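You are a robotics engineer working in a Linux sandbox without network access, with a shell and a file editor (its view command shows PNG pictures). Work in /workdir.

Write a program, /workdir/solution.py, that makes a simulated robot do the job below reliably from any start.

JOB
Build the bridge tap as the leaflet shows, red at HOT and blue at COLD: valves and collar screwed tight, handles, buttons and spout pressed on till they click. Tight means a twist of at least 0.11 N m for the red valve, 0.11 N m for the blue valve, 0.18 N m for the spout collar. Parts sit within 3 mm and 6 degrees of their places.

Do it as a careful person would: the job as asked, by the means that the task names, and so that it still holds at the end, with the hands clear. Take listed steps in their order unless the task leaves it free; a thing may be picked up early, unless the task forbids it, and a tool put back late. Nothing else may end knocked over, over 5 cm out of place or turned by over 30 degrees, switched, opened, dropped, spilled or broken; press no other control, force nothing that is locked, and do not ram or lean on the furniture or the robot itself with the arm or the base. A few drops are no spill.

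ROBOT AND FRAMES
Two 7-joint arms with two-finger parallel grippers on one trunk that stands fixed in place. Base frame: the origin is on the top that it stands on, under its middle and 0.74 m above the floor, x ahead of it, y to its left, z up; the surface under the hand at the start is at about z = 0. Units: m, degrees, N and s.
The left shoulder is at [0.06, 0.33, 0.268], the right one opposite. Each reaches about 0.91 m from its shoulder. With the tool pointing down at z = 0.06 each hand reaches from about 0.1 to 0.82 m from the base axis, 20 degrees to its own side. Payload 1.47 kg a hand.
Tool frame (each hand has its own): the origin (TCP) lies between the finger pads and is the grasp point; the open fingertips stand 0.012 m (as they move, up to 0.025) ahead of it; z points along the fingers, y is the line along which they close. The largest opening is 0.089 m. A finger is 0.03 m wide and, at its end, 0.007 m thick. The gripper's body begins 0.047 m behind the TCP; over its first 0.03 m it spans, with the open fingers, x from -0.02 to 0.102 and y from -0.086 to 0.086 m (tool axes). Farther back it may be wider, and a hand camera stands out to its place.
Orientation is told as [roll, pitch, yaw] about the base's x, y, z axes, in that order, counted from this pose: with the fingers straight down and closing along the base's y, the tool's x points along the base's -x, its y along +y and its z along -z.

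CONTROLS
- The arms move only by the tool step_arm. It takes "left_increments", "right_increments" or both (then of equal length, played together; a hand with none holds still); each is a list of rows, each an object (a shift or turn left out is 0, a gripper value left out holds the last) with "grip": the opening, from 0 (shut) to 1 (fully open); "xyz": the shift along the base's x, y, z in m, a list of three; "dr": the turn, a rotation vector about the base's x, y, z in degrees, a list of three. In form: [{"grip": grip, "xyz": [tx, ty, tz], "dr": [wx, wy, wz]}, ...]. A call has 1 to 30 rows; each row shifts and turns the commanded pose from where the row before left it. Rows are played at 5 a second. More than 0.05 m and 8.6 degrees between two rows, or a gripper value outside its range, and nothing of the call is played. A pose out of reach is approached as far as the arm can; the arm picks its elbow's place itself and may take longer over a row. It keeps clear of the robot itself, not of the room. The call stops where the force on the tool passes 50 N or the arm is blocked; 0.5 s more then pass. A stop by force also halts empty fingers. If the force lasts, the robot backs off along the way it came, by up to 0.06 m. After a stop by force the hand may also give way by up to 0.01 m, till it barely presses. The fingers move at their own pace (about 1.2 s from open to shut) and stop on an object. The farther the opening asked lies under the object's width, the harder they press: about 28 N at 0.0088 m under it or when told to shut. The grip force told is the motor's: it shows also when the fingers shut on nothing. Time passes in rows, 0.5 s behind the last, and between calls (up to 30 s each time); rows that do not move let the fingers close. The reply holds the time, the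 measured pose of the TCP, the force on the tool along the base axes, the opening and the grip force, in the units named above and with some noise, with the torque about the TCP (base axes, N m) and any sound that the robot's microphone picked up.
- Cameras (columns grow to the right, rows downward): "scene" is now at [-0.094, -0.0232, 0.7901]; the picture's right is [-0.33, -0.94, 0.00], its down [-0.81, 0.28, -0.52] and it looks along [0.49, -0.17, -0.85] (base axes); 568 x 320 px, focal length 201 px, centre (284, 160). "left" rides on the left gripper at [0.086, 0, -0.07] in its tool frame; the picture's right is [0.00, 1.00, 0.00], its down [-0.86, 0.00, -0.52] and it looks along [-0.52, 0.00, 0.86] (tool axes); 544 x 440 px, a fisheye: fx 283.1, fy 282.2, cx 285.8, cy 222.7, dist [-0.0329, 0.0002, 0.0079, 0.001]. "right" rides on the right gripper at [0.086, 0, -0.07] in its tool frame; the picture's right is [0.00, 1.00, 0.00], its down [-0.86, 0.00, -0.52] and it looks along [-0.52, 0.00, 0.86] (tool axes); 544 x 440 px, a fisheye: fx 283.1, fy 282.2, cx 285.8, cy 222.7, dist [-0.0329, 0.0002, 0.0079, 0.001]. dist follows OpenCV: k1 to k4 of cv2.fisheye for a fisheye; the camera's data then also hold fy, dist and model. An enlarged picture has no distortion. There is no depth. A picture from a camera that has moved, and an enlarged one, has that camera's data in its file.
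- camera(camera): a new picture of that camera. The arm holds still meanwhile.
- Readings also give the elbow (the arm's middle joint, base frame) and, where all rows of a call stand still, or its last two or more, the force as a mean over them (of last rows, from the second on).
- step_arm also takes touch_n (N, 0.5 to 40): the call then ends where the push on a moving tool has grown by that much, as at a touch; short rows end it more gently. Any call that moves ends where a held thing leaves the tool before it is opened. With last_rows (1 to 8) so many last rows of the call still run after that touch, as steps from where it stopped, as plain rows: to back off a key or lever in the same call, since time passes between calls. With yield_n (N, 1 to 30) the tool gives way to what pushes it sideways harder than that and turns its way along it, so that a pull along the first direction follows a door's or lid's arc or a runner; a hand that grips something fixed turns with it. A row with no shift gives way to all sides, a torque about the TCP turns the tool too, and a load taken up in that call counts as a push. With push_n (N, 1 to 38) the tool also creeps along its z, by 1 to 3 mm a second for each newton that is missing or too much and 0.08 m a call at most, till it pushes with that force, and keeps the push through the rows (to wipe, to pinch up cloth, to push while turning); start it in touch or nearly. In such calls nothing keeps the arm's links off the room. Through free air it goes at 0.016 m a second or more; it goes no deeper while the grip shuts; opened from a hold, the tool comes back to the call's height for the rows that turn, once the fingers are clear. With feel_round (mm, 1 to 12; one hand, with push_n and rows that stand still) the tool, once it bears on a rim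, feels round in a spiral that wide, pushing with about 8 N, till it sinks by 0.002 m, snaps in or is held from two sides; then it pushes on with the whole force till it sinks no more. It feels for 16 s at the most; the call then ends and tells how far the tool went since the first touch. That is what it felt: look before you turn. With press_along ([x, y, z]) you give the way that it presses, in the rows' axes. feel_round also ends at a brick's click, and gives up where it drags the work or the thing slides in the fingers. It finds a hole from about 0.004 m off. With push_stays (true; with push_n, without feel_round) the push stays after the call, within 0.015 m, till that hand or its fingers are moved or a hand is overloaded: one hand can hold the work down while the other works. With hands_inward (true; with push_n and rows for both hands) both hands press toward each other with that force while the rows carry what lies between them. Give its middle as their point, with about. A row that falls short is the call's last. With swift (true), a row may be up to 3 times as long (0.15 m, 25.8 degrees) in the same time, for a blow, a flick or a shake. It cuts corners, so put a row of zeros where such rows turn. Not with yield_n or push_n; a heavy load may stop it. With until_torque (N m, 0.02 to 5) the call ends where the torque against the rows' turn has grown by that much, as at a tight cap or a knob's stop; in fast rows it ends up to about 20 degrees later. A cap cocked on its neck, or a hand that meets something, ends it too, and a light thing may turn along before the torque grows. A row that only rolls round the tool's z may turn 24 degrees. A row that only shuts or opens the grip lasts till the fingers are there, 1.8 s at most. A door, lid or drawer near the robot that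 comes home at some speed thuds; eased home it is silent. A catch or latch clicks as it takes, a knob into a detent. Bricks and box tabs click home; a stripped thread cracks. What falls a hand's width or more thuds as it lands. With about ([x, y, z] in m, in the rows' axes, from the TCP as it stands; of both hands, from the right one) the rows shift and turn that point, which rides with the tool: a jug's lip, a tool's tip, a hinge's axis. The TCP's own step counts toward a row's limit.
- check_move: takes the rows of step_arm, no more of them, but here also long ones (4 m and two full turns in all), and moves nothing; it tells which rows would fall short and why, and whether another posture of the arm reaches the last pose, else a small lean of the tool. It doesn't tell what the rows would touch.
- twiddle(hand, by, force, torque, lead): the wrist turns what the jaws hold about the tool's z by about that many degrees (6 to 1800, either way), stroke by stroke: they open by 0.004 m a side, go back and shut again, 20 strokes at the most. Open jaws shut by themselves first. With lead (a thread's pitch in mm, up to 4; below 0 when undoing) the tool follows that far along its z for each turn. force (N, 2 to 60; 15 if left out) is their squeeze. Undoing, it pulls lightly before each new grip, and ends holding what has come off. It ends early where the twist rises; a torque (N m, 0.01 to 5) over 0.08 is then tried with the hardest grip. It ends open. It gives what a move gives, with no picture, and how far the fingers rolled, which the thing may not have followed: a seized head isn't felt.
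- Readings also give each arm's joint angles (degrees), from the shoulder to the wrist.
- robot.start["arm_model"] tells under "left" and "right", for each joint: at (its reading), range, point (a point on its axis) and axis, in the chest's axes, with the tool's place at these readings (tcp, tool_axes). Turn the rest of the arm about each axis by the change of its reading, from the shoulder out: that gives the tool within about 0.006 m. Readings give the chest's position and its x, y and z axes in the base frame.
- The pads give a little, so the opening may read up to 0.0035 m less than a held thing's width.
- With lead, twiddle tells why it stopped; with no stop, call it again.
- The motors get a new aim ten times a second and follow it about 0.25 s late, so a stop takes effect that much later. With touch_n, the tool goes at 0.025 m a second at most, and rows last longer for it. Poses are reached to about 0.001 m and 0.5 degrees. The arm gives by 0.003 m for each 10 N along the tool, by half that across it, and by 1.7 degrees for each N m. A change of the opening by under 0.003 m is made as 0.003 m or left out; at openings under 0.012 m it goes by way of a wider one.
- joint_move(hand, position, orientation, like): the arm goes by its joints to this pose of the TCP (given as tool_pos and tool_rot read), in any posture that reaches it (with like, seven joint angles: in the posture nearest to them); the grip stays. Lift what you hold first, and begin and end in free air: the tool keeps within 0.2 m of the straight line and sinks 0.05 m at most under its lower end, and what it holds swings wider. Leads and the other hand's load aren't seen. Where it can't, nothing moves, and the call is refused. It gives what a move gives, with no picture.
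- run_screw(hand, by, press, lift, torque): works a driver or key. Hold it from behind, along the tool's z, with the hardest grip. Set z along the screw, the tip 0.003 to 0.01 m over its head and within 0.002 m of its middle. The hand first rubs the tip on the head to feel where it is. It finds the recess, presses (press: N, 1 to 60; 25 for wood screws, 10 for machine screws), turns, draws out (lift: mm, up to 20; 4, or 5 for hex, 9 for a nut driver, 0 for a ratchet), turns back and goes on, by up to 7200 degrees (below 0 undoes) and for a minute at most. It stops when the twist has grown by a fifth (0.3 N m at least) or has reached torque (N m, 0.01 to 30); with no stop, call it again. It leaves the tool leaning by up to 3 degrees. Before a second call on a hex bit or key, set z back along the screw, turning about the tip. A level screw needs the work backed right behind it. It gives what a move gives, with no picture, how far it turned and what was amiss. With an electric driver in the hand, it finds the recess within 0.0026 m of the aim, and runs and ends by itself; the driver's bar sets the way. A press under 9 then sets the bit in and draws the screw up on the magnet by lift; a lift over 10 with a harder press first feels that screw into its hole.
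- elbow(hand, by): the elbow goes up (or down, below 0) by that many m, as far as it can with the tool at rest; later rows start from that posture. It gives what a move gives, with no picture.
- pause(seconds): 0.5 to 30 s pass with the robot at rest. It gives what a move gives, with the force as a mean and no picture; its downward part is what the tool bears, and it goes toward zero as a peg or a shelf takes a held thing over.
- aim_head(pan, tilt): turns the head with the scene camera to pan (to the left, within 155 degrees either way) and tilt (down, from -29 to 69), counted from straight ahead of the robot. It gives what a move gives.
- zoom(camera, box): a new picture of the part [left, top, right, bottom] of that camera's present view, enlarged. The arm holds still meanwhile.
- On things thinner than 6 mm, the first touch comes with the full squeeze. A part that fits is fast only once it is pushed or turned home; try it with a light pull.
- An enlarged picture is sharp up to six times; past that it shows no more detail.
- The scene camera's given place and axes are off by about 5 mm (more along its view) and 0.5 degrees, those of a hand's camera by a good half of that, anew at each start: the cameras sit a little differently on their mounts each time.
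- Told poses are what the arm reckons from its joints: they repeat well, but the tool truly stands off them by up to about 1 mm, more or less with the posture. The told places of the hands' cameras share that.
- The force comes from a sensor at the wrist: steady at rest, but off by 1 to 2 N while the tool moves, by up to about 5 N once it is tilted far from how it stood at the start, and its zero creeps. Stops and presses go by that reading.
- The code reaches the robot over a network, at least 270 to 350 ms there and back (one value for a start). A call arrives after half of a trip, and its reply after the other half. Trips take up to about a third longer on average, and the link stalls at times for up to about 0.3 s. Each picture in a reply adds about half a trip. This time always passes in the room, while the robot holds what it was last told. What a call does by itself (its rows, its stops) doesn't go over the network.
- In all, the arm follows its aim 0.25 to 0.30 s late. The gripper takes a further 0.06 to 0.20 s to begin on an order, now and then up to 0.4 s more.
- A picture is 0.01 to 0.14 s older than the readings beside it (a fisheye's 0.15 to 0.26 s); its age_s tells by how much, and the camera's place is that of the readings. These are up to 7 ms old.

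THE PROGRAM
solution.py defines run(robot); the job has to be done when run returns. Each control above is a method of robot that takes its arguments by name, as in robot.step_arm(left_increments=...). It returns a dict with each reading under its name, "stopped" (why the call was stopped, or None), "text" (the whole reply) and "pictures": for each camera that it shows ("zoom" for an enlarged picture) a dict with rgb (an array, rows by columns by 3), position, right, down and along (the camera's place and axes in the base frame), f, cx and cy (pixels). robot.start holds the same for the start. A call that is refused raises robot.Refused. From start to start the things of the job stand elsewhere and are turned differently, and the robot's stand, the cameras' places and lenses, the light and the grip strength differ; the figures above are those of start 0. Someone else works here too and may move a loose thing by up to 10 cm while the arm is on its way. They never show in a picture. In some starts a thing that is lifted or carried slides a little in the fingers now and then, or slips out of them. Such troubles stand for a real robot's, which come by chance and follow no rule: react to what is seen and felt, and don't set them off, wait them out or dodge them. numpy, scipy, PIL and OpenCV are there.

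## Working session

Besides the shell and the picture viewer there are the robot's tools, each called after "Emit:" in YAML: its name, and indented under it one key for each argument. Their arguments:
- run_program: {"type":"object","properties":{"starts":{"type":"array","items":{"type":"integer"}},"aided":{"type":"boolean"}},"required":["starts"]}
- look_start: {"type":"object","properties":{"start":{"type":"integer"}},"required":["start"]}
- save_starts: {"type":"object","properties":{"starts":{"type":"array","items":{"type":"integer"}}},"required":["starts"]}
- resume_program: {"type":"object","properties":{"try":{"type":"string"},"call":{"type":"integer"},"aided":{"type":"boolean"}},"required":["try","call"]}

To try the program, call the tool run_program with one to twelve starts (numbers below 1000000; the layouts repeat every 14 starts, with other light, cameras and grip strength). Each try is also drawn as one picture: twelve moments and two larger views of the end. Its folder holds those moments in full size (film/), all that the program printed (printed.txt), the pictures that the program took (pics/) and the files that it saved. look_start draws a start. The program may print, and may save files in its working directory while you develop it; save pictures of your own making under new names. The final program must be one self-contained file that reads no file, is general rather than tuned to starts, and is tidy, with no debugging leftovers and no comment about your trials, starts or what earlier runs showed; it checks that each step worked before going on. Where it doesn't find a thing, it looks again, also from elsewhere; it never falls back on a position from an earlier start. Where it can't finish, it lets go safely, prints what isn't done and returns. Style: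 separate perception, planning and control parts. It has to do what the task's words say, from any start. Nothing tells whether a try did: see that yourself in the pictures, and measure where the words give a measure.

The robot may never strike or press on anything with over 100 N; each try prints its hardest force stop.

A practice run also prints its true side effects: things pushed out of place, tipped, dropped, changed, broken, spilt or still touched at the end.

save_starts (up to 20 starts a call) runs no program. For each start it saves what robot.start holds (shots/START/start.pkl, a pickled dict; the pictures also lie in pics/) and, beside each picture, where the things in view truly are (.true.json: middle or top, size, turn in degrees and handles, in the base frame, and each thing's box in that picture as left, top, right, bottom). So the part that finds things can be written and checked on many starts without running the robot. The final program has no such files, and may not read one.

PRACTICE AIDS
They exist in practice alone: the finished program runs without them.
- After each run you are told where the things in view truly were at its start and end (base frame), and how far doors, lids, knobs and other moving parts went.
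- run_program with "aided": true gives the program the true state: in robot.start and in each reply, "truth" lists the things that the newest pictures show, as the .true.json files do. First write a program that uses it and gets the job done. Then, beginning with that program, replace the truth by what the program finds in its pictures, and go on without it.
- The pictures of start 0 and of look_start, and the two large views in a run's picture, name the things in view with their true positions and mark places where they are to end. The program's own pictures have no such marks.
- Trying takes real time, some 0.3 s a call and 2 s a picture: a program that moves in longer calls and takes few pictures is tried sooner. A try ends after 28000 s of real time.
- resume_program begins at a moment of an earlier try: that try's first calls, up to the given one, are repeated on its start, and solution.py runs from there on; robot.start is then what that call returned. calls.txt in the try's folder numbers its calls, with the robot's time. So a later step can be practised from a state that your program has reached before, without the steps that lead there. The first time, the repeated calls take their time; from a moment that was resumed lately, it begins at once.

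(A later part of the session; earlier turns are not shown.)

```bash
cd /workdir; wc -l src/*; cp -r src src_ctx10; cat src/a_head.py src/b_parts.py src/b_room.py
```

```text
   285 src/a_head.py
   234 src/b_parts.py
    50 src/b_room.py
   273 src/c_vision.py
    37 src/d_table.py
   256 src/d_zfind.py
   207 src/d_zworld.py
   202 src/e_arm.py
   139 src/f_plan.py
   210 src/g_grasp.py
    47 src/g_look.py
   236 src/h_control.py
   170 src/i_crew.py
   427 src/j_job.py
  2773 total
"""Builds the bridge tap: valves, shrouds, handles, buttons, bush, collar, spout.

The file has five parts: geometry, perception, planning, control and the job.
Lengths are in metres unless a name says otherwise; poses are 4 x 4 matrices.
"""
import collections
import contextlib
import functools
import itertools
import warnings
from dataclasses import dataclass

import cv2
import numpy as np
from scipy.sparse.csgraph import dijkstra
from scipy.spatial import ConvexHull
from scipy.spatial.distance import cdist
from scipy.spatial.transform import Rotation

MM = 0.001
UP = np.array([0.0, 0.0, 1.0])
TOOL_DOWN = np.diag([-1.0, 1.0, -1.0])
HANDS = ("left", "right")
COLOURS = ("table", "copper", "wood", "brass", "red", "blue", "white", "paper", "dark")


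class Trouble(Exception):
    """A step did not work; the text says why."""


class NoWay(Trouble):
    """No move was found that gets a hand to where it should go."""


class Refusal(Trouble):
    """The robot would not do a move."""


# ======================================================================
# GEOMETRY
# ======================================================================

def unit(v):
    v = np.asarray(v, float)
    return v / np.maximum(np.linalg.norm(v, axis=-1, keepdims=True), 1e-12)


def pose(position=(0, 0, 0), axes=None):
    T = np.eye(4)
    T[:3, 3] = position
    if axes is not None:
        T[:3, :3] = axes
    return T


def spin(axis, degrees):
    """The rotation matrix of a turn about an axis."""
    return Rotation.from_rotvec(unit(axis) * np.radians(degrees)).as_matrix()


def turned(axis, degrees):
    return pose(axes=spin(axis, degrees))


def inverse(T):
    return pose(-T[:3, :3].T @ T[:3, 3], T[:3, :3].T)


def apply(T, points):
    """Points carried by one pose, or by each of many."""
    if T.ndim == 3:
        return points @ T[:, :3, :3].transpose(0, 2, 1) + T[:, None, :3, 3]
    return np.asarray(points, float) @ T[:3, :3].T + T[:3, 3]


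def shifted(T, shift):
    return pose(T[:3, 3] + shift, T[:3, :3])


def raised(T, height):
    return shifted(T, UP * height)


def nudged(T, step):
    """T shifted by step[:3] and turned about its own origin by the rotation vector step[3:]; or by many steps."""
    moved = np.tile(T, step.shape[:-1] + (1, 1))
    moved[..., :3, :3] = Rotation.from_rotvec(step[..., 3:]).as_matrix() @ T[:3, :3]
    moved[..., :3, 3] += step[..., :3]
    return moved


def difference(goal, T):
    """The step with which nudged takes T to goal."""
    turn = Rotation.from_matrix(goal[:3, :3] @ T[:3, :3].T).as_rotvec()
    return np.r_[goal[:3, 3] - T[:3, 3], turn]


def axes_from(z, x):
    """Right-handed axes with this z and with x as near to the given one as can be."""
    z = unit(z)
    y = unit(np.cross(z, x))
    return np.column_stack([np.cross(y, z), y, z])


def level(degrees):
    """The level direction with this compass angle."""
    return np.array([np.cos(np.radians(degrees)), np.sin(np.radians(degrees)), 0.0])


def heading(v):
    return np.degrees(np.arctan2(v[1], v[0]))


def angle(a, b):
    return np.degrees(np.arccos(np.clip(unit(a) @ unit(b), -1, 1)))


def wrap(degrees, period=360.0):
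    return (degrees + period / 2) % period - period / 2


def apart(a, b):
    """The level distance between two points."""
    return float(np.hypot(a[0] - b[0], a[1] - b[1]))


class Lathe:
    """A body turned about z. Profiles are (radius, height) pairs in mm, from the foot up.

    A smooth one runs on into its neighbours and has no rims.
    """

    def __init__(self, outer, bore=None, sides=48, place=None, colour="copper", smooth=False):
        self.outer = np.array(outer, float) * MM
        solid = [(0, outer[0][1]), (0, outer[-1][1])]
        self.bore = np.array(bore or solid, float) * MM
        self.sides, self.colour, self.smooth = sides, colour, smooth
        self.place = np.eye(4) if place is None else place

    def rings(self, profile):
        a = np.arange(self.sides) * 2 * np.pi / self.sides
        return np.array([np.c_[r * np.cos(a), r * np.sin(a), np.full(self.sides, z)] for r, z in profile])

    def edges(self):
        """Both ends of each edge and the normals of the two faces that meet there."""
        profile = np.vstack([self.outer, self.bore[::-1]])
        rings = self.rings(profile)
        above, beside = np.roll(rings, -1, 0), np.roll(rings, -1, 1)
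        faces = unit(np.cross(np.roll(above, -1, 1) - rings, above - beside))
        round_ = profile[:, 0] > 0
        steep = (np.abs(np.roll(profile[:, 1], -1) - profile[:, 1]) > 1e-5) & round_
        hoops = [a[round_ & (not self.smooth)].reshape(-1, 3) for a in (rings, beside, faces, np.roll(faces, 1, 0))]
        seams = [a[steep].reshape(-1, 3) for a in (rings, above, faces, np.roll(faces, 1, 1))]
        return [np.vstack(pair) for pair in zip(hoops, seams)]

    def holds(self, p, skin):
        r = np.hypot(p[..., 0], p[..., 1])
        z = p[..., 2]
        inner = np.interp(z, self.bore[:, 1], self.bore[:, 0])
        return ((z > self.outer[0, 1] + skin) & (z < self.outer[-1, 1] - skin)
                & (r < np.interp(z, self.outer[:, 1], self.outer[:, 0]) - skin)
                & ((r > inner + skin) | (inner == 0)))

    def hides(self, points, eye):
        """Which points this piece hides from an eye; all in the piece's own frame."""
        low, high = self.outer[[0, -1], 1]
        rays, towards = unit(eye - points), UP * (low + high) / 2 - points
        nearest = (towards * rays).sum(1)
        inside = self.outer[:, 0].max() ** 2 + (high - low) ** 2 / 4 - (towards ** 2).sum(1) + nearest ** 2
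        half = np.sqrt(np.maximum(inside, 0))
        first, last = np.maximum(nearest - half, 0.0005), np.minimum(nearest + half, np.linalg.norm(eye - points, axis=1))
        met = last > first
        depth = first[met, None] + (last - first)[met, None] * np.linspace(0, 1, 28) ** 1.5
        met[met] = self.holds(points[met, None] + rays[met, None] * depth[..., None], 0.0003).any(1)
        return met

    def lumps(self):
        """Point sets whose convex hulls make up the body."""
        rings = self.rings(self.outer)[:, ::max(1, self.sides // 24)]
        return [rings[i:i + 2].reshape(-1, 3) for i in range(len(rings) - 1)]

    def block(self):
        """The pose, half sizes and corner radius of a rounded box around the body."""
        low, high = self.outer[[0, -1], 1]
        return self.place @ pose(UP * (low + high) / 2), (0, 0, (high - low) / 2), self.outer[:, 0].max()


class Prism:
    """A convex outline (anticlockwise, mm) drawn out along z between two heights."""

    def __init__(self, outline, low, high, place=None, colour="wood"):
        self.outline = np.array(outline, float) * MM
        self.low, self.high = min(low, high) * MM, max(low, high) * MM
        side = unit(np.roll(self.outline, -1, 0) - self.outline)
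        self.normals = np.c_[side[:, 1], -side[:, 0], np.zeros(len(side))]
        self.faces = np.vstack([self.normals, UP, -UP])
        self.bounds = np.r_[(self.outline * self.normals[:, :2]).sum(1), self.high, -self.low]
        self.place = np.eye(4) if place is None else place
        self.colour = colour

    def ring(self, z):
        return np.c_[self.outline, np.full(len(self.outline), z)]

    def edges(self):
        foot, top, up = self.ring(self.low), self.ring(self.high), np.tile(UP, (len(self.outline), 1))
        return [np.vstack(column) for column in zip(
            (foot, np.roll(foot, -1, 0), self.normals, -up), (top, np.roll(top, -1, 0), self.normals, up),
            (foot, top, self.normals, np.roll(self.normals, 1, 0)))]

    def holds(self, p, skin):
        return (p @ self.faces.T < self.bounds - skin).all(-1)

    def hides(self, points, eye):
        rate = (eye - points) @ self.faces.T + 1e-12
        share = (self.bounds - 0.0003 - points @ self.faces.T) / rate
        return np.where(rate < 0, share, 0).max(1, initial=0) < np.where(rate > 0, share, 1).min(1, initial=1)

    def lumps(self):
        return [np.vstack([self.ring(self.low), self.ring(self.high)])]

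    def block(self):
        low, high = np.r_[self.outline.min(0), self.low], np.r_[self.outline.max(0), self.high]
        return self.place @ pose((low + high) / 2), (high - low) / 2, 0.0


def rectangle(x0, x1, y0, y1, corner=0.0):
    """The outline of a rectangle, with rounded corners if a radius is given."""
    centres = ((x1 - corner, y1 - corner), (x0 + corner, y1 - corner),
               (x0 + corner, y0 + corner), (x1 - corner, y0 + corner))
    return [(x, y) + corner * level(90 * k + a)[:2]
            for k, (x, y) in enumerate(centres) for a in ((0, 30, 60, 90) if corner else (0,))]


class Shape:
    """A rigid thing made of pieces, with sample points along all of its edges."""

    def __init__(self, pieces, spacing=0.0015):
        self.pieces = pieces
        rows = []
        for piece in pieces:
            start, end, left, right = piece.edges()
            count = np.maximum(1, (np.linalg.norm(end - start, axis=1) / spacing + 0.13).astype(int))
            edge = np.repeat(np.arange(len(count)), count)
            along = np.concatenate([(np.arange(n) + 0.5) / n for n in count])[:, None]
            axes = piece.place[:3, :3].T
            rows.append((apply(piece.place, start[edge] * (1 - along) + end[edge] * along),
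                         unit(end - start)[edge] @ axes, left[edge] @ axes, right[edge] @ axes))
        self.points, self.tangents, self.left, self.right = (np.concatenate(column) for column in zip(*rows))
        self.sharp = (self.left * self.right).sum(1) < np.cos(np.radians(38))
        self.lumps = [(apply(p.place, lump), p.colour) for p in pieces for lump in p.lumps()]
        self.colours = sorted({piece.colour for piece in pieces})
        self.blocks = [piece.block() for piece in pieces]
        self.cloud = np.vstack([lump for lump, _ in self.lumps])
        self.middle = (self.cloud.min(0) + self.cloud.max(0)) / 2
        self.radius = np.linalg.norm(self.cloud - self.middle, axis=1).max()

    def skin(self):
        """Points spread over the surface, their normals and colours, and the area that each stands for."""
        hulls = [(ConvexHull(lump, qhull_options="QJ"), colour) for lump, colour in self.lumps]
        corners = np.vstack([hull.points[hull.simplices] for hull, _ in hulls])
        normals = np.vstack([hull.equations[:, :3] for hull, _ in hulls])
        colours = np.concatenate([np.full(len(hull.simplices), COLOURS.index(c)) for hull, c in hulls])
        areas = np.linalg.norm(np.cross(corners[:, 1] - corners[:, 0], corners[:, 2] - corners[:, 0]), axis=1) / 2
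        face = np.searchsorted(np.cumsum(areas), (np.arange(8000) + 0.5) / 8000 * areas.sum())
        points = np.einsum("nk,nki->ni", np.random.default_rng(0).dirichlet((1, 1, 1), len(face)), corners[face])
        true = np.flatnonzero(self.holds(points - 0.0005 * normals[face], 0)
                              & ~self.holds(points + 0.0005 * normals[face], 0))
        kept = true[np.linspace(0, len(true) - 1, 840).astype(int)]
        return points[kept], normals[face[kept]], colours[face[kept]], areas.sum() * len(true) / 8000 / len(kept)

    def holds(self, points, skin):
        """Which points are inside by more than skin."""
        return np.any([piece.holds(apply(inverse(piece.place), points), skin) for piece in self.pieces], axis=0)

    def hides(self, points, eye):
        """Which points this shape hides from an eye; all in the shape's own frame."""
        hidden = np.zeros(len(points), bool)
        near = np.linalg.norm(np.cross(self.middle - points, unit(eye - points)), axis=1) < self.radius
        for piece in self.pieces if near.any() else ():
            into, rest = inverse(piece.place), near & ~hidden
            hidden[rest] = piece.hides(apply(into, points[rest]), apply(into, eye))
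        return hidden


def fingertip(gap):
    """How far the fingertips stand ahead of the TCP at an opening."""
    return float(np.sqrt(0.055 ** 2 - (gap / 2 - 0.009) ** 2) - 0.0302)


@functools.lru_cache(maxsize=64)
def fingers_shape(gap):
    """The ends of both fingers at an opening, in the tool frame."""
    half, tip, flat = gap / 2 / MM, fingertip(gap) / MM, turned((1, 0, 0), 90)
    layers = ((rectangle(-14.73, 14.73, tip - 38.5, tip - 1.15, 2.8), 0, 2),
              (rectangle(-16.1, 16.1, tip - 40, tip, 3.9), 2, 6.9),
              (rectangle(-8, 8, tip - 38, tip - 11.5), 6.9, 13.9))
    return Shape([Prism(face, side * (half + inner), side * (half + outer), flat, "dark")
                  for side in (-1, 1) for face, inner, outer in layers], 0.001)


def valve_shape(colour):
    return Shape([Lathe([(7.6, 0), (8.9, 1.4), (8.9, 20)], colour=colour),
                  Lathe([(13.88, 20), (13.88, 30.3)], sides=6, colour="brass"),
                  Lathe([(9.4, 30.3), (9.4, 42)], colour=colour),
                  Lathe([(4, 42), (4, 65), (3, 66)], sides=24, colour="brass")])


def handle_shape():
    ball = [(5.65 * np.cos(a), 24.2 + 5.65 * np.sin(a)) for a in np.radians([-35, -10, 10, 30, 50, 70, 89])]
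    arms = [Lathe([(3.6, 9), (3.6, 20)] + ball, sides=24,
                  place=turned(UP, 90 * k) @ pose((0, 0, 0.012), spin((0, 1, 0), 90))) for k in range(4)]
    return Shape([Lathe([(10, 0), (10, 22)], [(6.3, 0), (4.5, 1.8), (4.5, 11), (0, 11), (0, 16), (6.3, 16), (6.3, 20.75), (7.6, 22)])] + arms)


def button_shape(colour):
    return Shape([Lathe([(5.5, 0), (5.5, 5.6)], colour="brass"),
                  Lathe([(9.2, 5.6), (9.2, 13.6), (7.95, 15.5)], colour=colour)])


def shroud_shape():
    return Shape([Lathe([(19.6, 0), (19.6, 3), (18.5, 5.5), (18.5, 20.8), (16.9, 26), (14, 29.5), (9, 31)],
                        [(4.7, 0), (4.7, 31)])])


def bush_shape():
    return Shape([Lathe([(12.6, 0), (12.6, 15.5), (14.7, 15.5), (14.7, 25)], [(9.3, 0), (9.3, 23.8), (10.5, 25)],
                        colour="white")])


def collar_shape():
    return Shape([Lathe([(20.9, 0), (20.9, 25.3)], [(16.5, 0), (16.5, 19.5), (9.55, 19.5), (9.55, 23.6), (11.2, 25.3)])])


def tube(points, radius):
    """A bent pipe along points given in mm."""
    points = np.array(points, float)
    return [Lathe([(radius, 0), (radius, np.linalg.norm(b - a))], sides=24, smooth=True,
                  place=pose(a * MM, axes_from(b - a, (0, 1, 0)))) for a, b in zip(points, points[1:])]


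def spout_shape():
    bow = [(50 - 50 * np.cos(a), 0, 105.5 + 50 * np.sin(a)) for a in np.radians(np.arange(0, 181, 15))]
    return Shape([Lathe([(6.8, 0), (8.7, 2.6), (8.7, 30)], colour="brass"), Lathe([(13.4, 30), (13.4, 34), (11, 46)])]
                 + tube([(0, 0, 46)] + bow + [(100, 0, 92.5)], 10.95)
                 + [Lathe([(11.8, 78.5), (11.8, 92.5)], place=pose((0.1, 0, 0)))], 0.002)


def tap_shape():
    pieces = [Prism(rectangle(-50, 50, -145, 145), 0, 29.5),
              Lathe([(10.5, 76), (19, 84), (19, 117.4)], [(0, 76), (0, 100), (13, 100), (13, 117.4)]),
              Lathe([(16, 117.4), (16, 129.6)], [(13, 117.4), (13, 128.7), (14.4, 129.6)], colour="brass")]
    for side in (-1, 1):
        foot = pose((0, side * 0.09, 0))
        pieces += [Lathe([(26, 29.5), (26, 31.5), (12.8, 40.5), (12.8, 76)], place=foot),
                   Lathe([(12.8, 76), (20, 84), (20, 115)],
                         [(0, 76), (0, 92), (9.55, 92), (9.55, 113.25), (11.15, 115)], place=foot),
                   Prism(rectangle(-48, -30, -21, 21), 29.4, 29.6, foot, "paper"),
                   Lathe([(10, 18), (10, 72)], sides=24, place=pose((0, 0, 0.094), spin((1, 0, 0), 90 * side)))]
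    return Shape(pieces, 0.002)


def leaflet_shape():
    front = pose((-0.0965, 0, 0), spin((0, 1, 0), 29.7))
    return Shape([Prism(rectangle(0, 2, -210, 210), 0, 304, front, "paper"),
                  Prism(rectangle(-95, 97, -210, 210), 0, 2, colour="paper")], 0.005)


def mast_shape():
    """The robot's own camera mast, in the base frame."""
    lean = pose((-0.005, 0, 0.115), spin((0, 1, 0), -9.8))
    return Shape([Lathe([(54, 0), (54, 70)], colour="dark"), Lathe([(33, 70), (33, 95)], colour="dark"),
                  Prism(rectangle(-118, 71, -33, 33), 93, 119, colour="dark"),
                  Lathe([(23, 0), (23, 600)], place=lean, colour="dark"),
                  Lathe([(80, 590), (80, 740)], place=lean, colour="dark")], 0.02)


def stretch(*corners):
    """Points 1 mm apart along a line through corners given as (x, z) in mm."""
    corners = np.array([(x, 0, z) for x, z in corners], float)
    return np.vstack([np.linspace(a, b, round(np.linalg.norm(b - a)), endpoint=False)
                      for a, b in zip(corners, corners[1:])] + [corners[-1]]) * MM


@dataclass(frozen=True, eq=False)
class Hold:
    """Where the fingers may take a part.

    The pads close on a line and must cover so many of its points; their opening is then between
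    least and width. They close along the y of one of the frames, or square to the part's axis if there are none.
    A firm hold lets the part be pressed home in the fingers.
    """
    least: float
    width: float
    line: np.ndarray
    cover: int
    frames: tuple = ()
    firm: bool = True

    def fits(self, gap):
        """Whether fingers that have shut to this opening hold the part as they should."""
        return self.least - 0.004 < gap < self.width + 0.0025


def about_axis(*turns):
    return tuple(spin(UP, turn) for turn in turns)


@dataclass(eq=False)
class Kind:
    """A sort of thing.

    period is the turn about its axis after which it looks the same (0 if it is round), rests are
    the pairs of tilt (about y) and roll (about its axis) in which it is set out, and falls those
    in which it may lie after a fall. bed is the block that it may stand in; a block's hole is
    where the foot of such a part is.
    """
    name: str
    shape: Shape
    period: float
    holds: tuple = ()
    rests: tuple = ((0, 0),)
    falls: tuple = ()
    count: int = 1
    bed: object = None
    hole: tuple = None

    @property
    def height(self):
        return self.shape.cloud[:, 2].max()


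@dataclass(eq=False)
class Thing:
    """A thing at a pose; trust tells how well it was seen there, and is above 1 if beyond doubt."""
    kind: Kind
    place: np.ndarray
    trust: float = 0.0

    @property
    def screen(self):
        return self.kind.shape, self.place

    @property
    def middle(self):
        return apply(self.place, self.kind.shape.middle)


@dataclass(eq=False)
class Seat:
    """Where a part goes on the tap: side is 1 at HOT, -1 at COLD and 0 between them.

    The heights are those of the part's foot when it is just clear of its seat, when the fingers take
    it no lower, when it rests loosely and when it is home. A screwed part has a pitch and the twist
    that makes it tight.
    """
    kind: Kind
    side: int
    mouth: float
    carried: float
    rest: float
    home: float
    clicks: bool = False
    pitch: float = 0.0
    tight: float = 0.0

    @property
    def name(self):
        return self.kind.name + ("", " at HOT", " at COLD")[self.side]


MAST = mast_shape()
TAP = Kind("tap", tap_shape(), 180)
LEAFLET = Kind("leaflet", leaflet_shape(), 360)
VALVE_BLOCK = Kind("valve block", Shape([Prism(rectangle(-55, 55, -25, 25), 0, 20)], 0.003), 180,
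                   hole=(0.028, 0, 0.008))
SPOUT_BLOCK = Kind("spout block", Shape([Prism(rectangle(-60, 60, -35, 35), 0, 40)], 0.003), 180,
                   hole=(0.031, 0, 0.01))
BY_HEXAGON = Hold(0.024, 0.0278, stretch((0, 20.5), (0, 29.5)), 6, about_axis(*range(0, 360, 15)))
BY_THREAD = Hold(0.0178, 0.0178, stretch((0, 2), (0, 19)), 6)
BY_ENDS = Hold(0.064, 0.067, np.outer((0, 0.066), UP), 2,
               tuple(spin(UP, 30 + turn) @ spin((1, 0, 0), 90 + skew + flip)
                     for turn in (0, 60, 120) for skew in (0, -7, 7, -14, 14, -21, 21) for flip in (0, 180)))
BY_HEAD = Hold(0.019, 0.019, stretch((0, 8), (0, 14)), 4, firm=False)
BY_BALLS = Hold(0.044, 0.0455, stretch((0, 11), (0, 13)), 3, about_axis(45, 135, 225, 315))
BY_TIPS = Hold(0.0597, 0.0597, stretch((0, 11), (0, 13)), 3, about_axis(0, 90, 180, 270))
BY_PIPE = Hold(0.022, 0.022, stretch((0, 45), (0, 110), (3.8, 129), (14.6, 145.4), (31, 156)), 20,
               about_axis(0, 90, 180, 270))
RED_VALVE, BLUE_VALVE = (Kind(f"{colour} valve", valve_shape(colour), 60, (BY_HEXAGON, BY_ENDS, BY_THREAD),
                              rests=((0, 0), (90, 30)), bed=VALVE_BLOCK) for colour in ("red", "blue"))
RED_BUTTON, BLUE_BUTTON = (Kind(f"{colour} index button", button_shape(colour), 0, (BY_HEAD,),
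                                falls=((55, 0), (90, 0), (180, 0))) for colour in ("red", "blue"))
SHROUD = Kind("valve shroud", shroud_shape(), 0, (Hold(0.037, 0.0375, stretch((0, 7), (0, 21)), 9),),
              falls=((93, 0), (180, 0)), count=2)
HANDLE = Kind("cross handle", handle_shape(), 90, (BY_BALLS, BY_TIPS), falls=((180, 0),), count=2)
BUSH = Kind("nylon bush", bush_shape(), 0, (Hold(0.03, 0.03, stretch((0, 16), (0, 25)), 6),),
            falls=((81, 0), (180, 0)))
COLLAR = Kind("spout collar", collar_shape(), 0, (Hold(0.0412, 0.0418, stretch((0, 1), (0, 25)), 12),),
              falls=((90, 0), (180, 0)))
SPOUT = Kind("swan neck spout", spout_shape(), 360, (BY_PIPE,), falls=((90, 90), (90, -90)), bed=SPOUT_BLOCK)
BLOCKS = (SPOUT_BLOCK, VALVE_BLOCK)
PARTS = (SPOUT, RED_VALVE, BLUE_VALVE, HANDLE, COLLAR, SHROUD, BUSH, RED_BUTTON, BLUE_BUTTON)
PILLAR_SPACING = 0.09
LABEL = np.array([-0.039, PILLAR_SPACING, 0.03])

# The steps of the leaflet, in its order.
SEATS = (Seat(RED_VALVE, 1, 0.115, 0.108, 0.101, 0.095, pitch=0.002, tight=0.11),
         Seat(BLUE_VALVE, -1, 0.115, 0.108, 0.101, 0.095, pitch=0.002, tight=0.11),
         Seat(SHROUD, 1, 0.161, 0.116, 0.115, 0.115),
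         Seat(SHROUD, -1, 0.161, 0.116, 0.115, 0.115),
         Seat(HANDLE, 1, 0.161, 0.151, 0.151, 0.1498, clicks=True),
         Seat(HANDLE, -1, 0.161, 0.151, 0.151, 0.1498, clicks=True),
         Seat(RED_BUTTON, 1, 0.172, 0.1685, 0.1682, 0.167, clicks=True),
         Seat(BLUE_BUTTON, -1, 0.172, 0.1685, 0.1682, 0.167, clicks=True),
         Seat(BUSH, 0, 0.1296, 0.119, 0.114, 0.114),
         Seat(COLLAR, 0, 0.139, 0.1245, 0.1245, 0.12, pitch=0.0015, tight=0.18),
         Seat(SPOUT, 0, 0.1453, 0.1165, 0.1165, 0.1155, clicks=True))


class Obstacles:
    """Rounded boxes to keep clear of."""

    def __init__(self, blocks):
        places, halves, corners = (np.array(column) for column in zip(*blocks))
        self.centres, self.axes, self.halves, self.corners = places[:, :3, 3], places[:, :3, :3], halves, corners
        self.radii = np.linalg.norm(halves, axis=1) + corners

    def clearance(self, spheres, far=0.04):
        """How far each sphere is from the nearest box; far at the most."""
        flat = spheres.reshape(-1, 4)
        low, high = (flat[:, :3] - flat[:, 3:]).min(0, initial=9), (flat[:, :3] + flat[:, 3:]).max(0, initial=-9)
        near = np.flatnonzero(np.linalg.norm(np.clip(self.centres, low, high) - self.centres, axis=1) < self.radii + far)
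        i, k = np.nonzero(cdist(flat[:, :3], self.centres[near]) < flat[:, 3:] + self.radii[near] + far)
        k = near[k]
        q = np.abs(np.einsum("ni,nij->nj", flat[i, :3] - self.centres[k], self.axes[k])) - self.halves[k]
        side = np.hypot(*np.maximum(q[:, :2], 0).T) + np.minimum(q[:, :2].max(1), 0) - self.corners[k]
        gap = np.hypot(np.maximum(side, 0), np.maximum(q[:, 2], 0)) + np.minimum(np.maximum(side, q[:, 2]), 0)
        least = np.full(len(flat), far)
        np.minimum.at(least, i, gap - flat[i, 3])
        return least.reshape(spheres.shape[:-1])


class Table:
    """The table top: x runs towards the wall behind it."""

    def __init__(self, place, depth, width):
        self.place, self.half = place, np.array([depth, width]) / 2

    def inside(self, points):
        """How far points are within the table's edges."""
        return (self.half - np.abs(apply(inverse(self.place), points)[..., :2])).min(-1)

    def cells(self, spacing):
        """Points spread evenly over the top."""
        x, y = (np.arange(spacing - half, half - spacing / 2, spacing) for half in self.half)
        return apply(self.place, np.stack(np.meshgrid(x, y, [0.0]), -1).reshape(-1, 3))

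    def blocks(self):
        """The top itself, the wall behind it and whatever stands at its ends."""
        x, y = self.half
        return [(self.place @ pose(centre), half, 0.0) for centre, half in (
            ((0, 0, -0.5), (2, 2, 0.5)), ((x + 0.48, 0, 1), (0.5, 2, 1)),
            ((0, y + 0.55, 0), (2, 0.5, 0.2)), ((0, -y - 0.55, 0), (2, 0.5, 0.2)))]


def blocks_of(things):
    return [(thing.place @ place, half, corner) for thing in things for place, half, corner in thing.kind.shape.blocks]
```

```bash
cd /workdir; cat src/h_control.py src/i_crew.py
```

```text
# ======================================================================
# CONTROL
# ======================================================================

FULL_GAP = 0.0888
SIDEWAYS_GIVE = np.array([0.0002, 0.0002, 0.0])


def camera_pose(picture):
    return pose(picture["position"], axes_from(picture["along"], picture["right"]))


class Link:
    """The line to the robot; it keeps the newest readings and counts the clicks that are heard."""

    def __init__(self, robot):
        self.robot, self.readings, self.clicks = robot, dict(robot.start), 0
        self.hands = [Hand(self, side) for side in HANDS]

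    def call(self, name, **arguments):
        try:
            reply = getattr(self.robot, name)(**arguments)
        except self.robot.Refused as refusal:
            raise Refusal(f"{name} was refused: {refusal}") from None
        self.readings.update(reply)
        self.clicks += any(sound in str(reply.get("heard")) for sound in ("snap", "click"))
        return reply


class Hand:
    """One arm with its gripper and its camera.

    target is the pose that the tool was last told, and load the thing that it holds, placed in the tool frame.
    """

    def __init__(self, link, side):
        self.link, self.side, self.load = link, side, None
        start = link.robot.start
        self.arm = Arm(start["arm_model"][side], pose(start["chest position"], np.transpose(start["chest axes"])))
        self.lens = start["pictures"][side]
        self.told_mount = inverse(self.tool) @ camera_pose(self.lens)
        self.mount, self.target = self.told_mount, self.tool

    def reading(self, name):
        return np.array(self.link.readings[f"{self.side}_{name}"], float)

    @property
    def tool(self):
        turn = Rotation.from_euler("xyz", self.reading("tool_rot"), degrees=True)
        return pose(self.reading("tool_pos"), turn.as_matrix() @ TOOL_DOWN)

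    @property
    def joints(self):
        return self.reading("joint angles")

    @property
    def gap(self):
        return float(self.reading("finger_gap"))

    @property
    def force(self):
        return self.reading("contact_force")

    @property
    def other(self):
        return next(hand for hand in self.link.hands if hand is not self)

    @property
    def spheres(self):
        return self.arm.spheres(self.joints, self.gap)

    @property
    def held(self):
        """The thing in the fingers, placed in the base frame."""
        return Thing(self.load.kind, self.tool @ self.load.place)

    @property
    def empty(self):
        return self.gap < 0.008

    def checked(self, reply, may_stop=False):
        """Whether a move was stopped; it is trouble if it may not be, or if the load is lost."""
        if self.load and (self.empty or "left the tool" in (reply["stopped"] or "")):
            raise Trouble(f"the {self.load.kind.name} slipped out of the fingers")
        if reply["stopped"] and not may_stop:
            raise Trouble(f"the {self.side} arm was stopped: {reply['stopped']}")
        return bool(reply["stopped"])

    def play(self, rows, **options):
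        """Plays rows; true if one of the options ended them."""
        return self.checked(self.link.call("step_arm", **{f"{self.side}_increments": rows}, **options), bool(options))

    def move(self, step, count=1, rest=0, **options):
        """Moves the tool by a step, as nudged takes it, in so many rows and then rests for some more."""
        row = {"xyz": (step[:3] / count).tolist(), "dr": np.degrees(step[3:] / count).tolist()}
        way = nudged(self.target, np.outer(np.linspace(0, 1, 400), step))
        self.target = way[-1]
        stopped = self.play([row] * count + [{}] * rest, **options)
        if stopped:
            self.target = way[np.linalg.norm((way - self.tool) * (0.1, 0.1, 0.1, 1), axis=(1, 2)).argmin()]
        return stopped

    def glide(self, goal, stride=0.02, **options):
        """Moves the tool straight to a pose."""
        lag = difference(self.target, self.tool)
        if np.linalg.norm(lag[:3]) > 0.005 or np.linalg.norm(lag[3:]) > np.radians(4):
            self.target = self.tool
        step = difference(goal, self.target)
        count = max(np.linalg.norm(step[:3]) / stride, np.degrees(np.linalg.norm(step[3:])) / 8)
        return self.move(step, int(np.clip(np.ceil(count), 1, 28)), **options)

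    def creep(self, goal):
        """Moves the tool gently to a pose, where nothing should be in its way."""
        if self.glide(goal, 0.005, touch_n=7):
            raise Trouble(f"the {self.side} hand met something")
        if np.linalg.norm((self.tool - goal)[:3, 3]) > 0.003:
            raise Trouble(f"the {self.side} hand fell short")

    def shift(self, shift):
        self.move(np.r_[shift, 0, 0, 0], rest=2)

    def relieve(self):
        """Takes the strain off the tool, by telling it to be where it is."""
        if np.linalg.norm((self.tool - self.target)[:3, 3]) > 0.0012:
            self.shift((self.tool - self.target)[:3, 3])

    def lower(self, depth):
        """Lowers the tool gently and gives way sideways where its load rubs; true if it got that far."""
        zero, floor, heights = self.force, self.tool[2, 3] - depth, []
        while self.tool[2, 3] > floor + 0.0012 and (len(heights) < 8 or heights[-8] - heights[-1] > 0.0015):
            force = self.force - zero
            if np.linalg.norm(force) < 2:
                self.glide(raised(self.target, floor - OVERSHOOT - self.target[2, 3]), 0.003, touch_n=3)
            else:
                self.shift(force * SIDEWAYS_GIVE - UP * np.clip((7 - force[2]) * 0.0004, -0.001, 0.0018))
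            heights.append(self.tool[2, 3])
        return self.tool[2, 3] < floor + 0.002

    def grip(self, gap, rest=0):
        self.play([{"grip": float(np.clip(gap / FULL_GAP, 0, 1))}] + [{}] * rest)

    def let_go(self, gap):
        """Eases the grip, so that the load settles, then opens and withdraws; gives the thing as it was let go."""
        self.relieve()
        thing, self.load = self.held, None
        for opening in (self.gap, self.gap + 0.003, gap):
            self.grip(opening, rest=1)
        self.creep(backed(self.target, 0.025))
        self.glide(backed(self.target, 0.025))
        return thing

    def swing(self, posture):
        """Goes by the joints to a posture; false if the arm took quite another one."""
        goal = self.arm.tool([posture])[0]
        with warnings.catch_warnings():
            warnings.simplefilter("ignore")
            turn = Rotation.from_matrix(goal[:3, :3] @ TOOL_DOWN).as_euler("xyz", degrees=True)
        reply = self.link.call("joint_move", hand=self.side, position=goal[:3, 3].tolist(),
                               orientation=turn.tolist(), like=[float(q) for q in posture])
        self.target = goal
        self.checked(reply)
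        return np.linalg.norm(self.spheres - self.arm.spheres(posture, self.gap), axis=1).max() < 0.07

    def follow(self, route, hop):
        """Follows a route in hops so short that the joints go straight; false if the arm strayed from it."""
        postures = [posture for a, b in zip(route, route[1:])
                    for posture in np.linspace(a, b, 2 + int(np.abs(b - a) @ JOINT_SWEEP / hop))[1:]]
        followed = all(self.swing(posture) for posture in postures)
        self.play([{}])
        return followed

    def press(self, zero):
        """Presses down harder and harder till something clicks or gives way; true if it met anything."""
        clicks, start, hardest = self.link.clicks, self.tool[:3, 3], 0.0
        for _ in range(18):
            force, went = self.force - zero, self.tool[:3, 3] - start
            hardest = max(hardest, force[2])
            if self.link.clicks > clicks or np.linalg.norm(force) > 41 or went[2] < -0.007 or np.hypot(*went[:2]) > 0.004:
                break
            self.shift(force * SIDEWAYS_GIVE * 0.7 - UP * (0.003 if force[2] < 10 else 0.0015))
        self.relieve()
        return self.link.clicks > clicks or hardest > 8

    def turn(self, degrees, pitch, pace, **options):
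        """Turns the tool clockwise about the vertical, following a thread; gives how far it went."""
        count, before = int(np.ceil(abs(degrees) / pace)), heading(self.tool[:3, 0])
        self.move(np.array([0, 0, -pitch * degrees / 360, 0, 0, -np.radians(degrees)]), count, 2 * (count == 1), **options)
        return degrees / 2 + wrap(before - heading(self.tool[:3, 0]) - degrees / 2)

    def pixel_of(self, point):
        """Where a point is in the fisheye picture."""
        x, y, z = apply(inverse(self.tool @ self.mount), point)
        off = np.arctan2(np.hypot(x, y), z)
        bent = off * (1 + sum(k * off ** (2 * n + 2) for n, k in enumerate(self.lens["dist"])))
        return np.array([self.lens["cx"], self.lens["cy"]]) + self.lens["f"] * bent * unit([x, y])

    def picture(self, centre, half):
        """An enlarged picture of a square of the fisheye picture."""
        centre = np.clip(centre, half, np.array(self.lens["rgb"].shape[1::-1]) - half)
        box = [int(v) for v in np.r_[centre - half, centre + half]]
        return self.link.call("zoom", camera=self.side, box=box)["pictures"]["zoom"]

    def zoom(self, centre, half):
        picture = self.picture(centre, half)
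        tool, own = camera_pose(picture) @ inverse(self.told_mount), self.spheres
        own = own[np.linalg.norm(own[:, :3] - apply(tool, (0, 0, 0.01)), axis=1) > 0.04 + 0.3 * self.gap]
        return View(picture, tool @ self.mount, np.vstack([own, self.other.spheres]),
                    [(fingers_shape(self.gap), tool)])

    def framing(self, point, radius):
        """The middle and half size of the square that shows what is within a radius of a point."""
        distance = np.linalg.norm(point - (self.tool @ self.mount)[:3, 3])
        return self.pixel_of(point), np.clip(self.lens["f"] * np.arctan(radius / distance), 40, 170)

    def look(self, point, radius):
        return self.zoom(*self.framing(point, radius))

    def look_about(self):
        """A view of most of what the camera can see."""
        centre, half = np.array([self.lens["cx"], self.lens["cy"]]), 0.35 * self.lens["f"]
        return stitched([self.zoom(centre + 0.97 * half * np.array(corner), half)
                         for corner in itertools.product((-1, 1), (-1, 1))])

    def calibrate(self):
        """Finds where the camera truly sits, from the look of the fingers; true if they were made out."""
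        shots = []
        for gap in (FULL_GAP, 0.04, 0.016):
            self.grip(gap)
            self.play([{}])
            shots.append((self.picture(*self.framing(apply(self.tool, (0, 0, 0.005)), 0.03 + gap / 2)), self.gap))
        mount, share = true_mount(self.told_mount, shots)
        if share > 0.7:
            self.mount = mount
        return share > 0.7


class Crew:
    """Moves the two arms through the world, one at a time while the other waits, and looks at things."""

    def __init__(self, robot):
        self.link, self.rng = Link(robot), np.random.default_rng(0)
        self.hands, scene = self.link.hands, robot.start["pictures"]["scene"]
        view = View(scene, camera_pose(scene), np.vstack([hand.spheres for hand in self.hands]))
        table = find_table(view, np.array([hand.arm.shoulder for hand in self.hands]))
        self.world, self.calibrated, self.hints = World(table), set(), []
        self.cells = table.cells(0.035)
        self.interest = np.exp(-(np.linalg.norm(self.cells - table.place[:3, 3] / 2, axis=1) / 0.7) ** 2)
        self.berths = {hand: plan_berth(self.space(hand, FULL_GAP, hand.other.spheres), hand.joints, table,
                                        self.cells, self.interest ** 4) for hand in self.hands}

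    def space(self, hand, gap, other=None, load=None, without=None):
        """The free space of a hand; unless its spheres are given, the other arm is taken to be at its berth."""
        other = hand.other.arm.spheres(self.berths[hand.other], hand.other.gap) if other is None else other
        return Space(hand.arm, other, self.world.blocks(without), gap, load, -1.0 if self.world.leaflet else 0.27)

    def travel(self, hand, posture):
        load = cover_of(*hand.load.screen) if hand.load else None
        for hop in (0.9, 0.5, 0.3, 0.2):
            route = self.space(hand, hand.gap, hand.other.spheres, load).route(hand.joints, posture, self.rng)
            if route is None:
                break
            with contextlib.suppress(Refusal):
                if hand.follow(route, hop):
                    return
        raise NoWay(f"the {hand.side} arm found no way")

    def parked(self, hand):
        return np.linalg.norm(hand.spheres - hand.arm.spheres(self.berths[hand], hand.gap), axis=1).max() < 0.07

    def park(self, hand):
        if not self.parked(hand):
            self.travel(hand, self.berths[hand])

    def send(self, hand, posture, gap=None):
        """Gets the other arm out of the way, sets the fingers and takes an arm to a posture."""
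        self.park(hand.other)
        if gap is not None and gap < hand.gap:
            hand.grip(gap)
        self.travel(hand, posture)
        if gap is not None and gap > hand.gap + 0.002:
            hand.grip(gap)

    def visit(self, chains, gap, without=None):
        """Takes the hand that does it best to the start of one of these chains of tool poses; gives both."""
        plans = [(hand, *self.space(hand, gap, without=without).postures(chains, hand.joints)) for hand in self.hands]
        hand, postures, costs = min(plans, key=lambda plan: plan[2].min())
        if not np.isfinite(costs).any():
            raise NoWay("neither hand can get to the work")
        self.send(hand, postures[costs.argmin()], gap)
        return hand, chains[costs.argmin()]

    def go_looking(self, hands, eyes, cells, interest):
        """Takes one of the hands to where it sees most of interest; gives it and the cells in sight, or Nones."""
        screens, options = Obstacles(blocks_of(self.world.fixed) + MAST.blocks), []
        for hand in hands:
            space = self.space(hand, LOOKING_GAP)
            gain, posture, seen = best_lookout(space, hand.joints, screens, eyes, cells, interest)
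            options.append((gain * (0.9 if self.parked(hand) else 1), hand, posture, seen))
        for gain, hand, posture, seen in sorted(options, key=lambda option: -option[0]):
            with contextlib.suppress(NoWay):
                if gain > 0:
                    self.send(hand, posture, LOOKING_GAP)
                    if hand not in self.calibrated and hand.calibrate():
                        self.calibrated.add(hand)
                    return hand, seen
        return None, None

    def look_wide(self, hands, height):
        """A view of the part of the table that has been seen least, or None."""
        eyes = self.world.table.cells(0.14) + UP * height
        hand, seen = self.go_looking(hands, eyes, self.cells, self.interest)
        self.interest = self.interest * (self.rng.uniform(0.1, 1, len(self.cells)) if hand is None else 1 - 0.9 * seen)
        self.interest /= self.interest.max()
        return hand and hand.look_about()

    def look_near(self, hands, point, radius, offsets):
        """A view of what is within a radius of a point on the table, from one of these offsets; or None."""
        foot = point * (1, 1, 0)
        cells = np.array([foot] + [foot + share * radius * level(way) for share in (0.15, 0.33, 0.65)
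                                   for way in range(0, 360, 60)])
        hand, seen = self.go_looking(hands, point + offsets, cells, np.repeat((4.0, 1.5, 0.7, 0.3), (1, 6, 6, 6)))
        return hand.look(point, radius) if hand and seen[0] else None

    def inspect(self, point):
        """The loose things that are seen around a point from near by."""
        ring = np.array([level(way) for way in self.rng.uniform(0, 60) + np.arange(0, 360, 60)])
        for height, reach in ((0.29, 0.06), (0.4, 0.15)):
            view = self.look_near(self.hands, point, 0.14, reach * ring + UP * height)
            if view:
                return self.world.update(view)
        return []

    def look_round(self, point, radius):
        """Views of what is within a radius of a point on the table, from up to three sides."""
        views = []
        for side in self.rng.uniform(0, 120) + np.array([0, 120, 240]):
            offsets = np.array([(height + radius) * (UP + 0.55 * level(side + off))
                                for height in (0.15, 0.24) for off in (0, -35, 35)])
            views.append(self.look_near(self.hands, point, radius, offsets))
        return [view for view in views if view]

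    def read_labels(self):
        """Looks at the four corners of the tap's base, where its labels may be."""
        world, turn = self.world, self.rng.uniform(0, 60)
        corners = apply(world.tap.place, [LABEL * (x, y, 1) for x in (-1, 1) for y in (-1, 1)])
        eyes = np.array([corners.mean(0) + UP * 0.42 + 0.05 * level(turn + 60 * k) for k in range(6)])
        hand, _ = self.go_looking(self.hands, eyes, corners, np.ones(4))
        view = hand and hand.look(corners.mean(0), 0.2)
        if view and world.learn_ground(view):
            world.read_labels([view])

    def survey(self):
        """Finds the tap, the leaflet and as many of the other things as can be found."""
        world, views = self.world, []
        for count in range(8):
            view = self.look_wide([self.hands[count]] if count < 2 else self.hands, 0.5)
            if view and world.learn_ground(view):
                views = views[-2:] + [view]
            if world.tap is None and count >= 1:
                world.find_fixtures(views)
            while world.tap and views:
                world.update(views.pop(0))
            if world.tap and not world.hot:
                self.read_labels()
            if world.hot and (count >= 3 or not world.missing()):
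                break
        if not world.hot:
            raise Trouble("the tap with its labels was not found")
        if not world.known(SPOUT):
            with contextlib.suppress(Trouble):
                self.locate(SPOUT, looks=3)

    def wonder_about(self, point):
        """Makes the next search go to the surroundings of a point first."""
        self.hints = [point * (1, 1, 0)]
        self.interest = 0.05 + np.exp(-(np.linalg.norm(self.cells - point * (1, 1, 0), axis=1) / 0.2) ** 2)

    def locate(self, kind, choice=0, looks=14):
        """A loose thing of a kind, freshly seen from near by."""
        world, checked = self.world, []
        for count in range(looks):
            known = world.known(kind)
            hints = self.hints + [thing.middle for thing in world.loose if thing.kind is kind.bed or thing.trust < 1]
            hints = [hint for hint in hints if all(apart(hint, point) > 0.05 for point in checked)]
            if known:
                thing = known[choice % len(known) if known[-1].trust > 1 else 0]
                found = [new for new in self.inspect(thing.middle) if new.kind is kind]
                if found:
                    self.hints = []
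                    return max(found, key=lambda new: new.trust - 4 * apart(new.middle, thing.middle))
                self.wonder_about(thing.middle)
                thing.trust -= 1
                if thing.trust < -0.5:
                    world.forget(thing)
            elif hints and count % 3 != 1:
                checked.append(hints[0])
                self.inspect(hints[0])
            else:
                view = self.look_wide(self.hands, 0.5 if count < 5 else 0.36)
                if count >= 4:
                    world.fallen.add(kind)
                if view is not None:
                    world.update(view)
        raise Trouble(f"the {kind.name} was not found")
```

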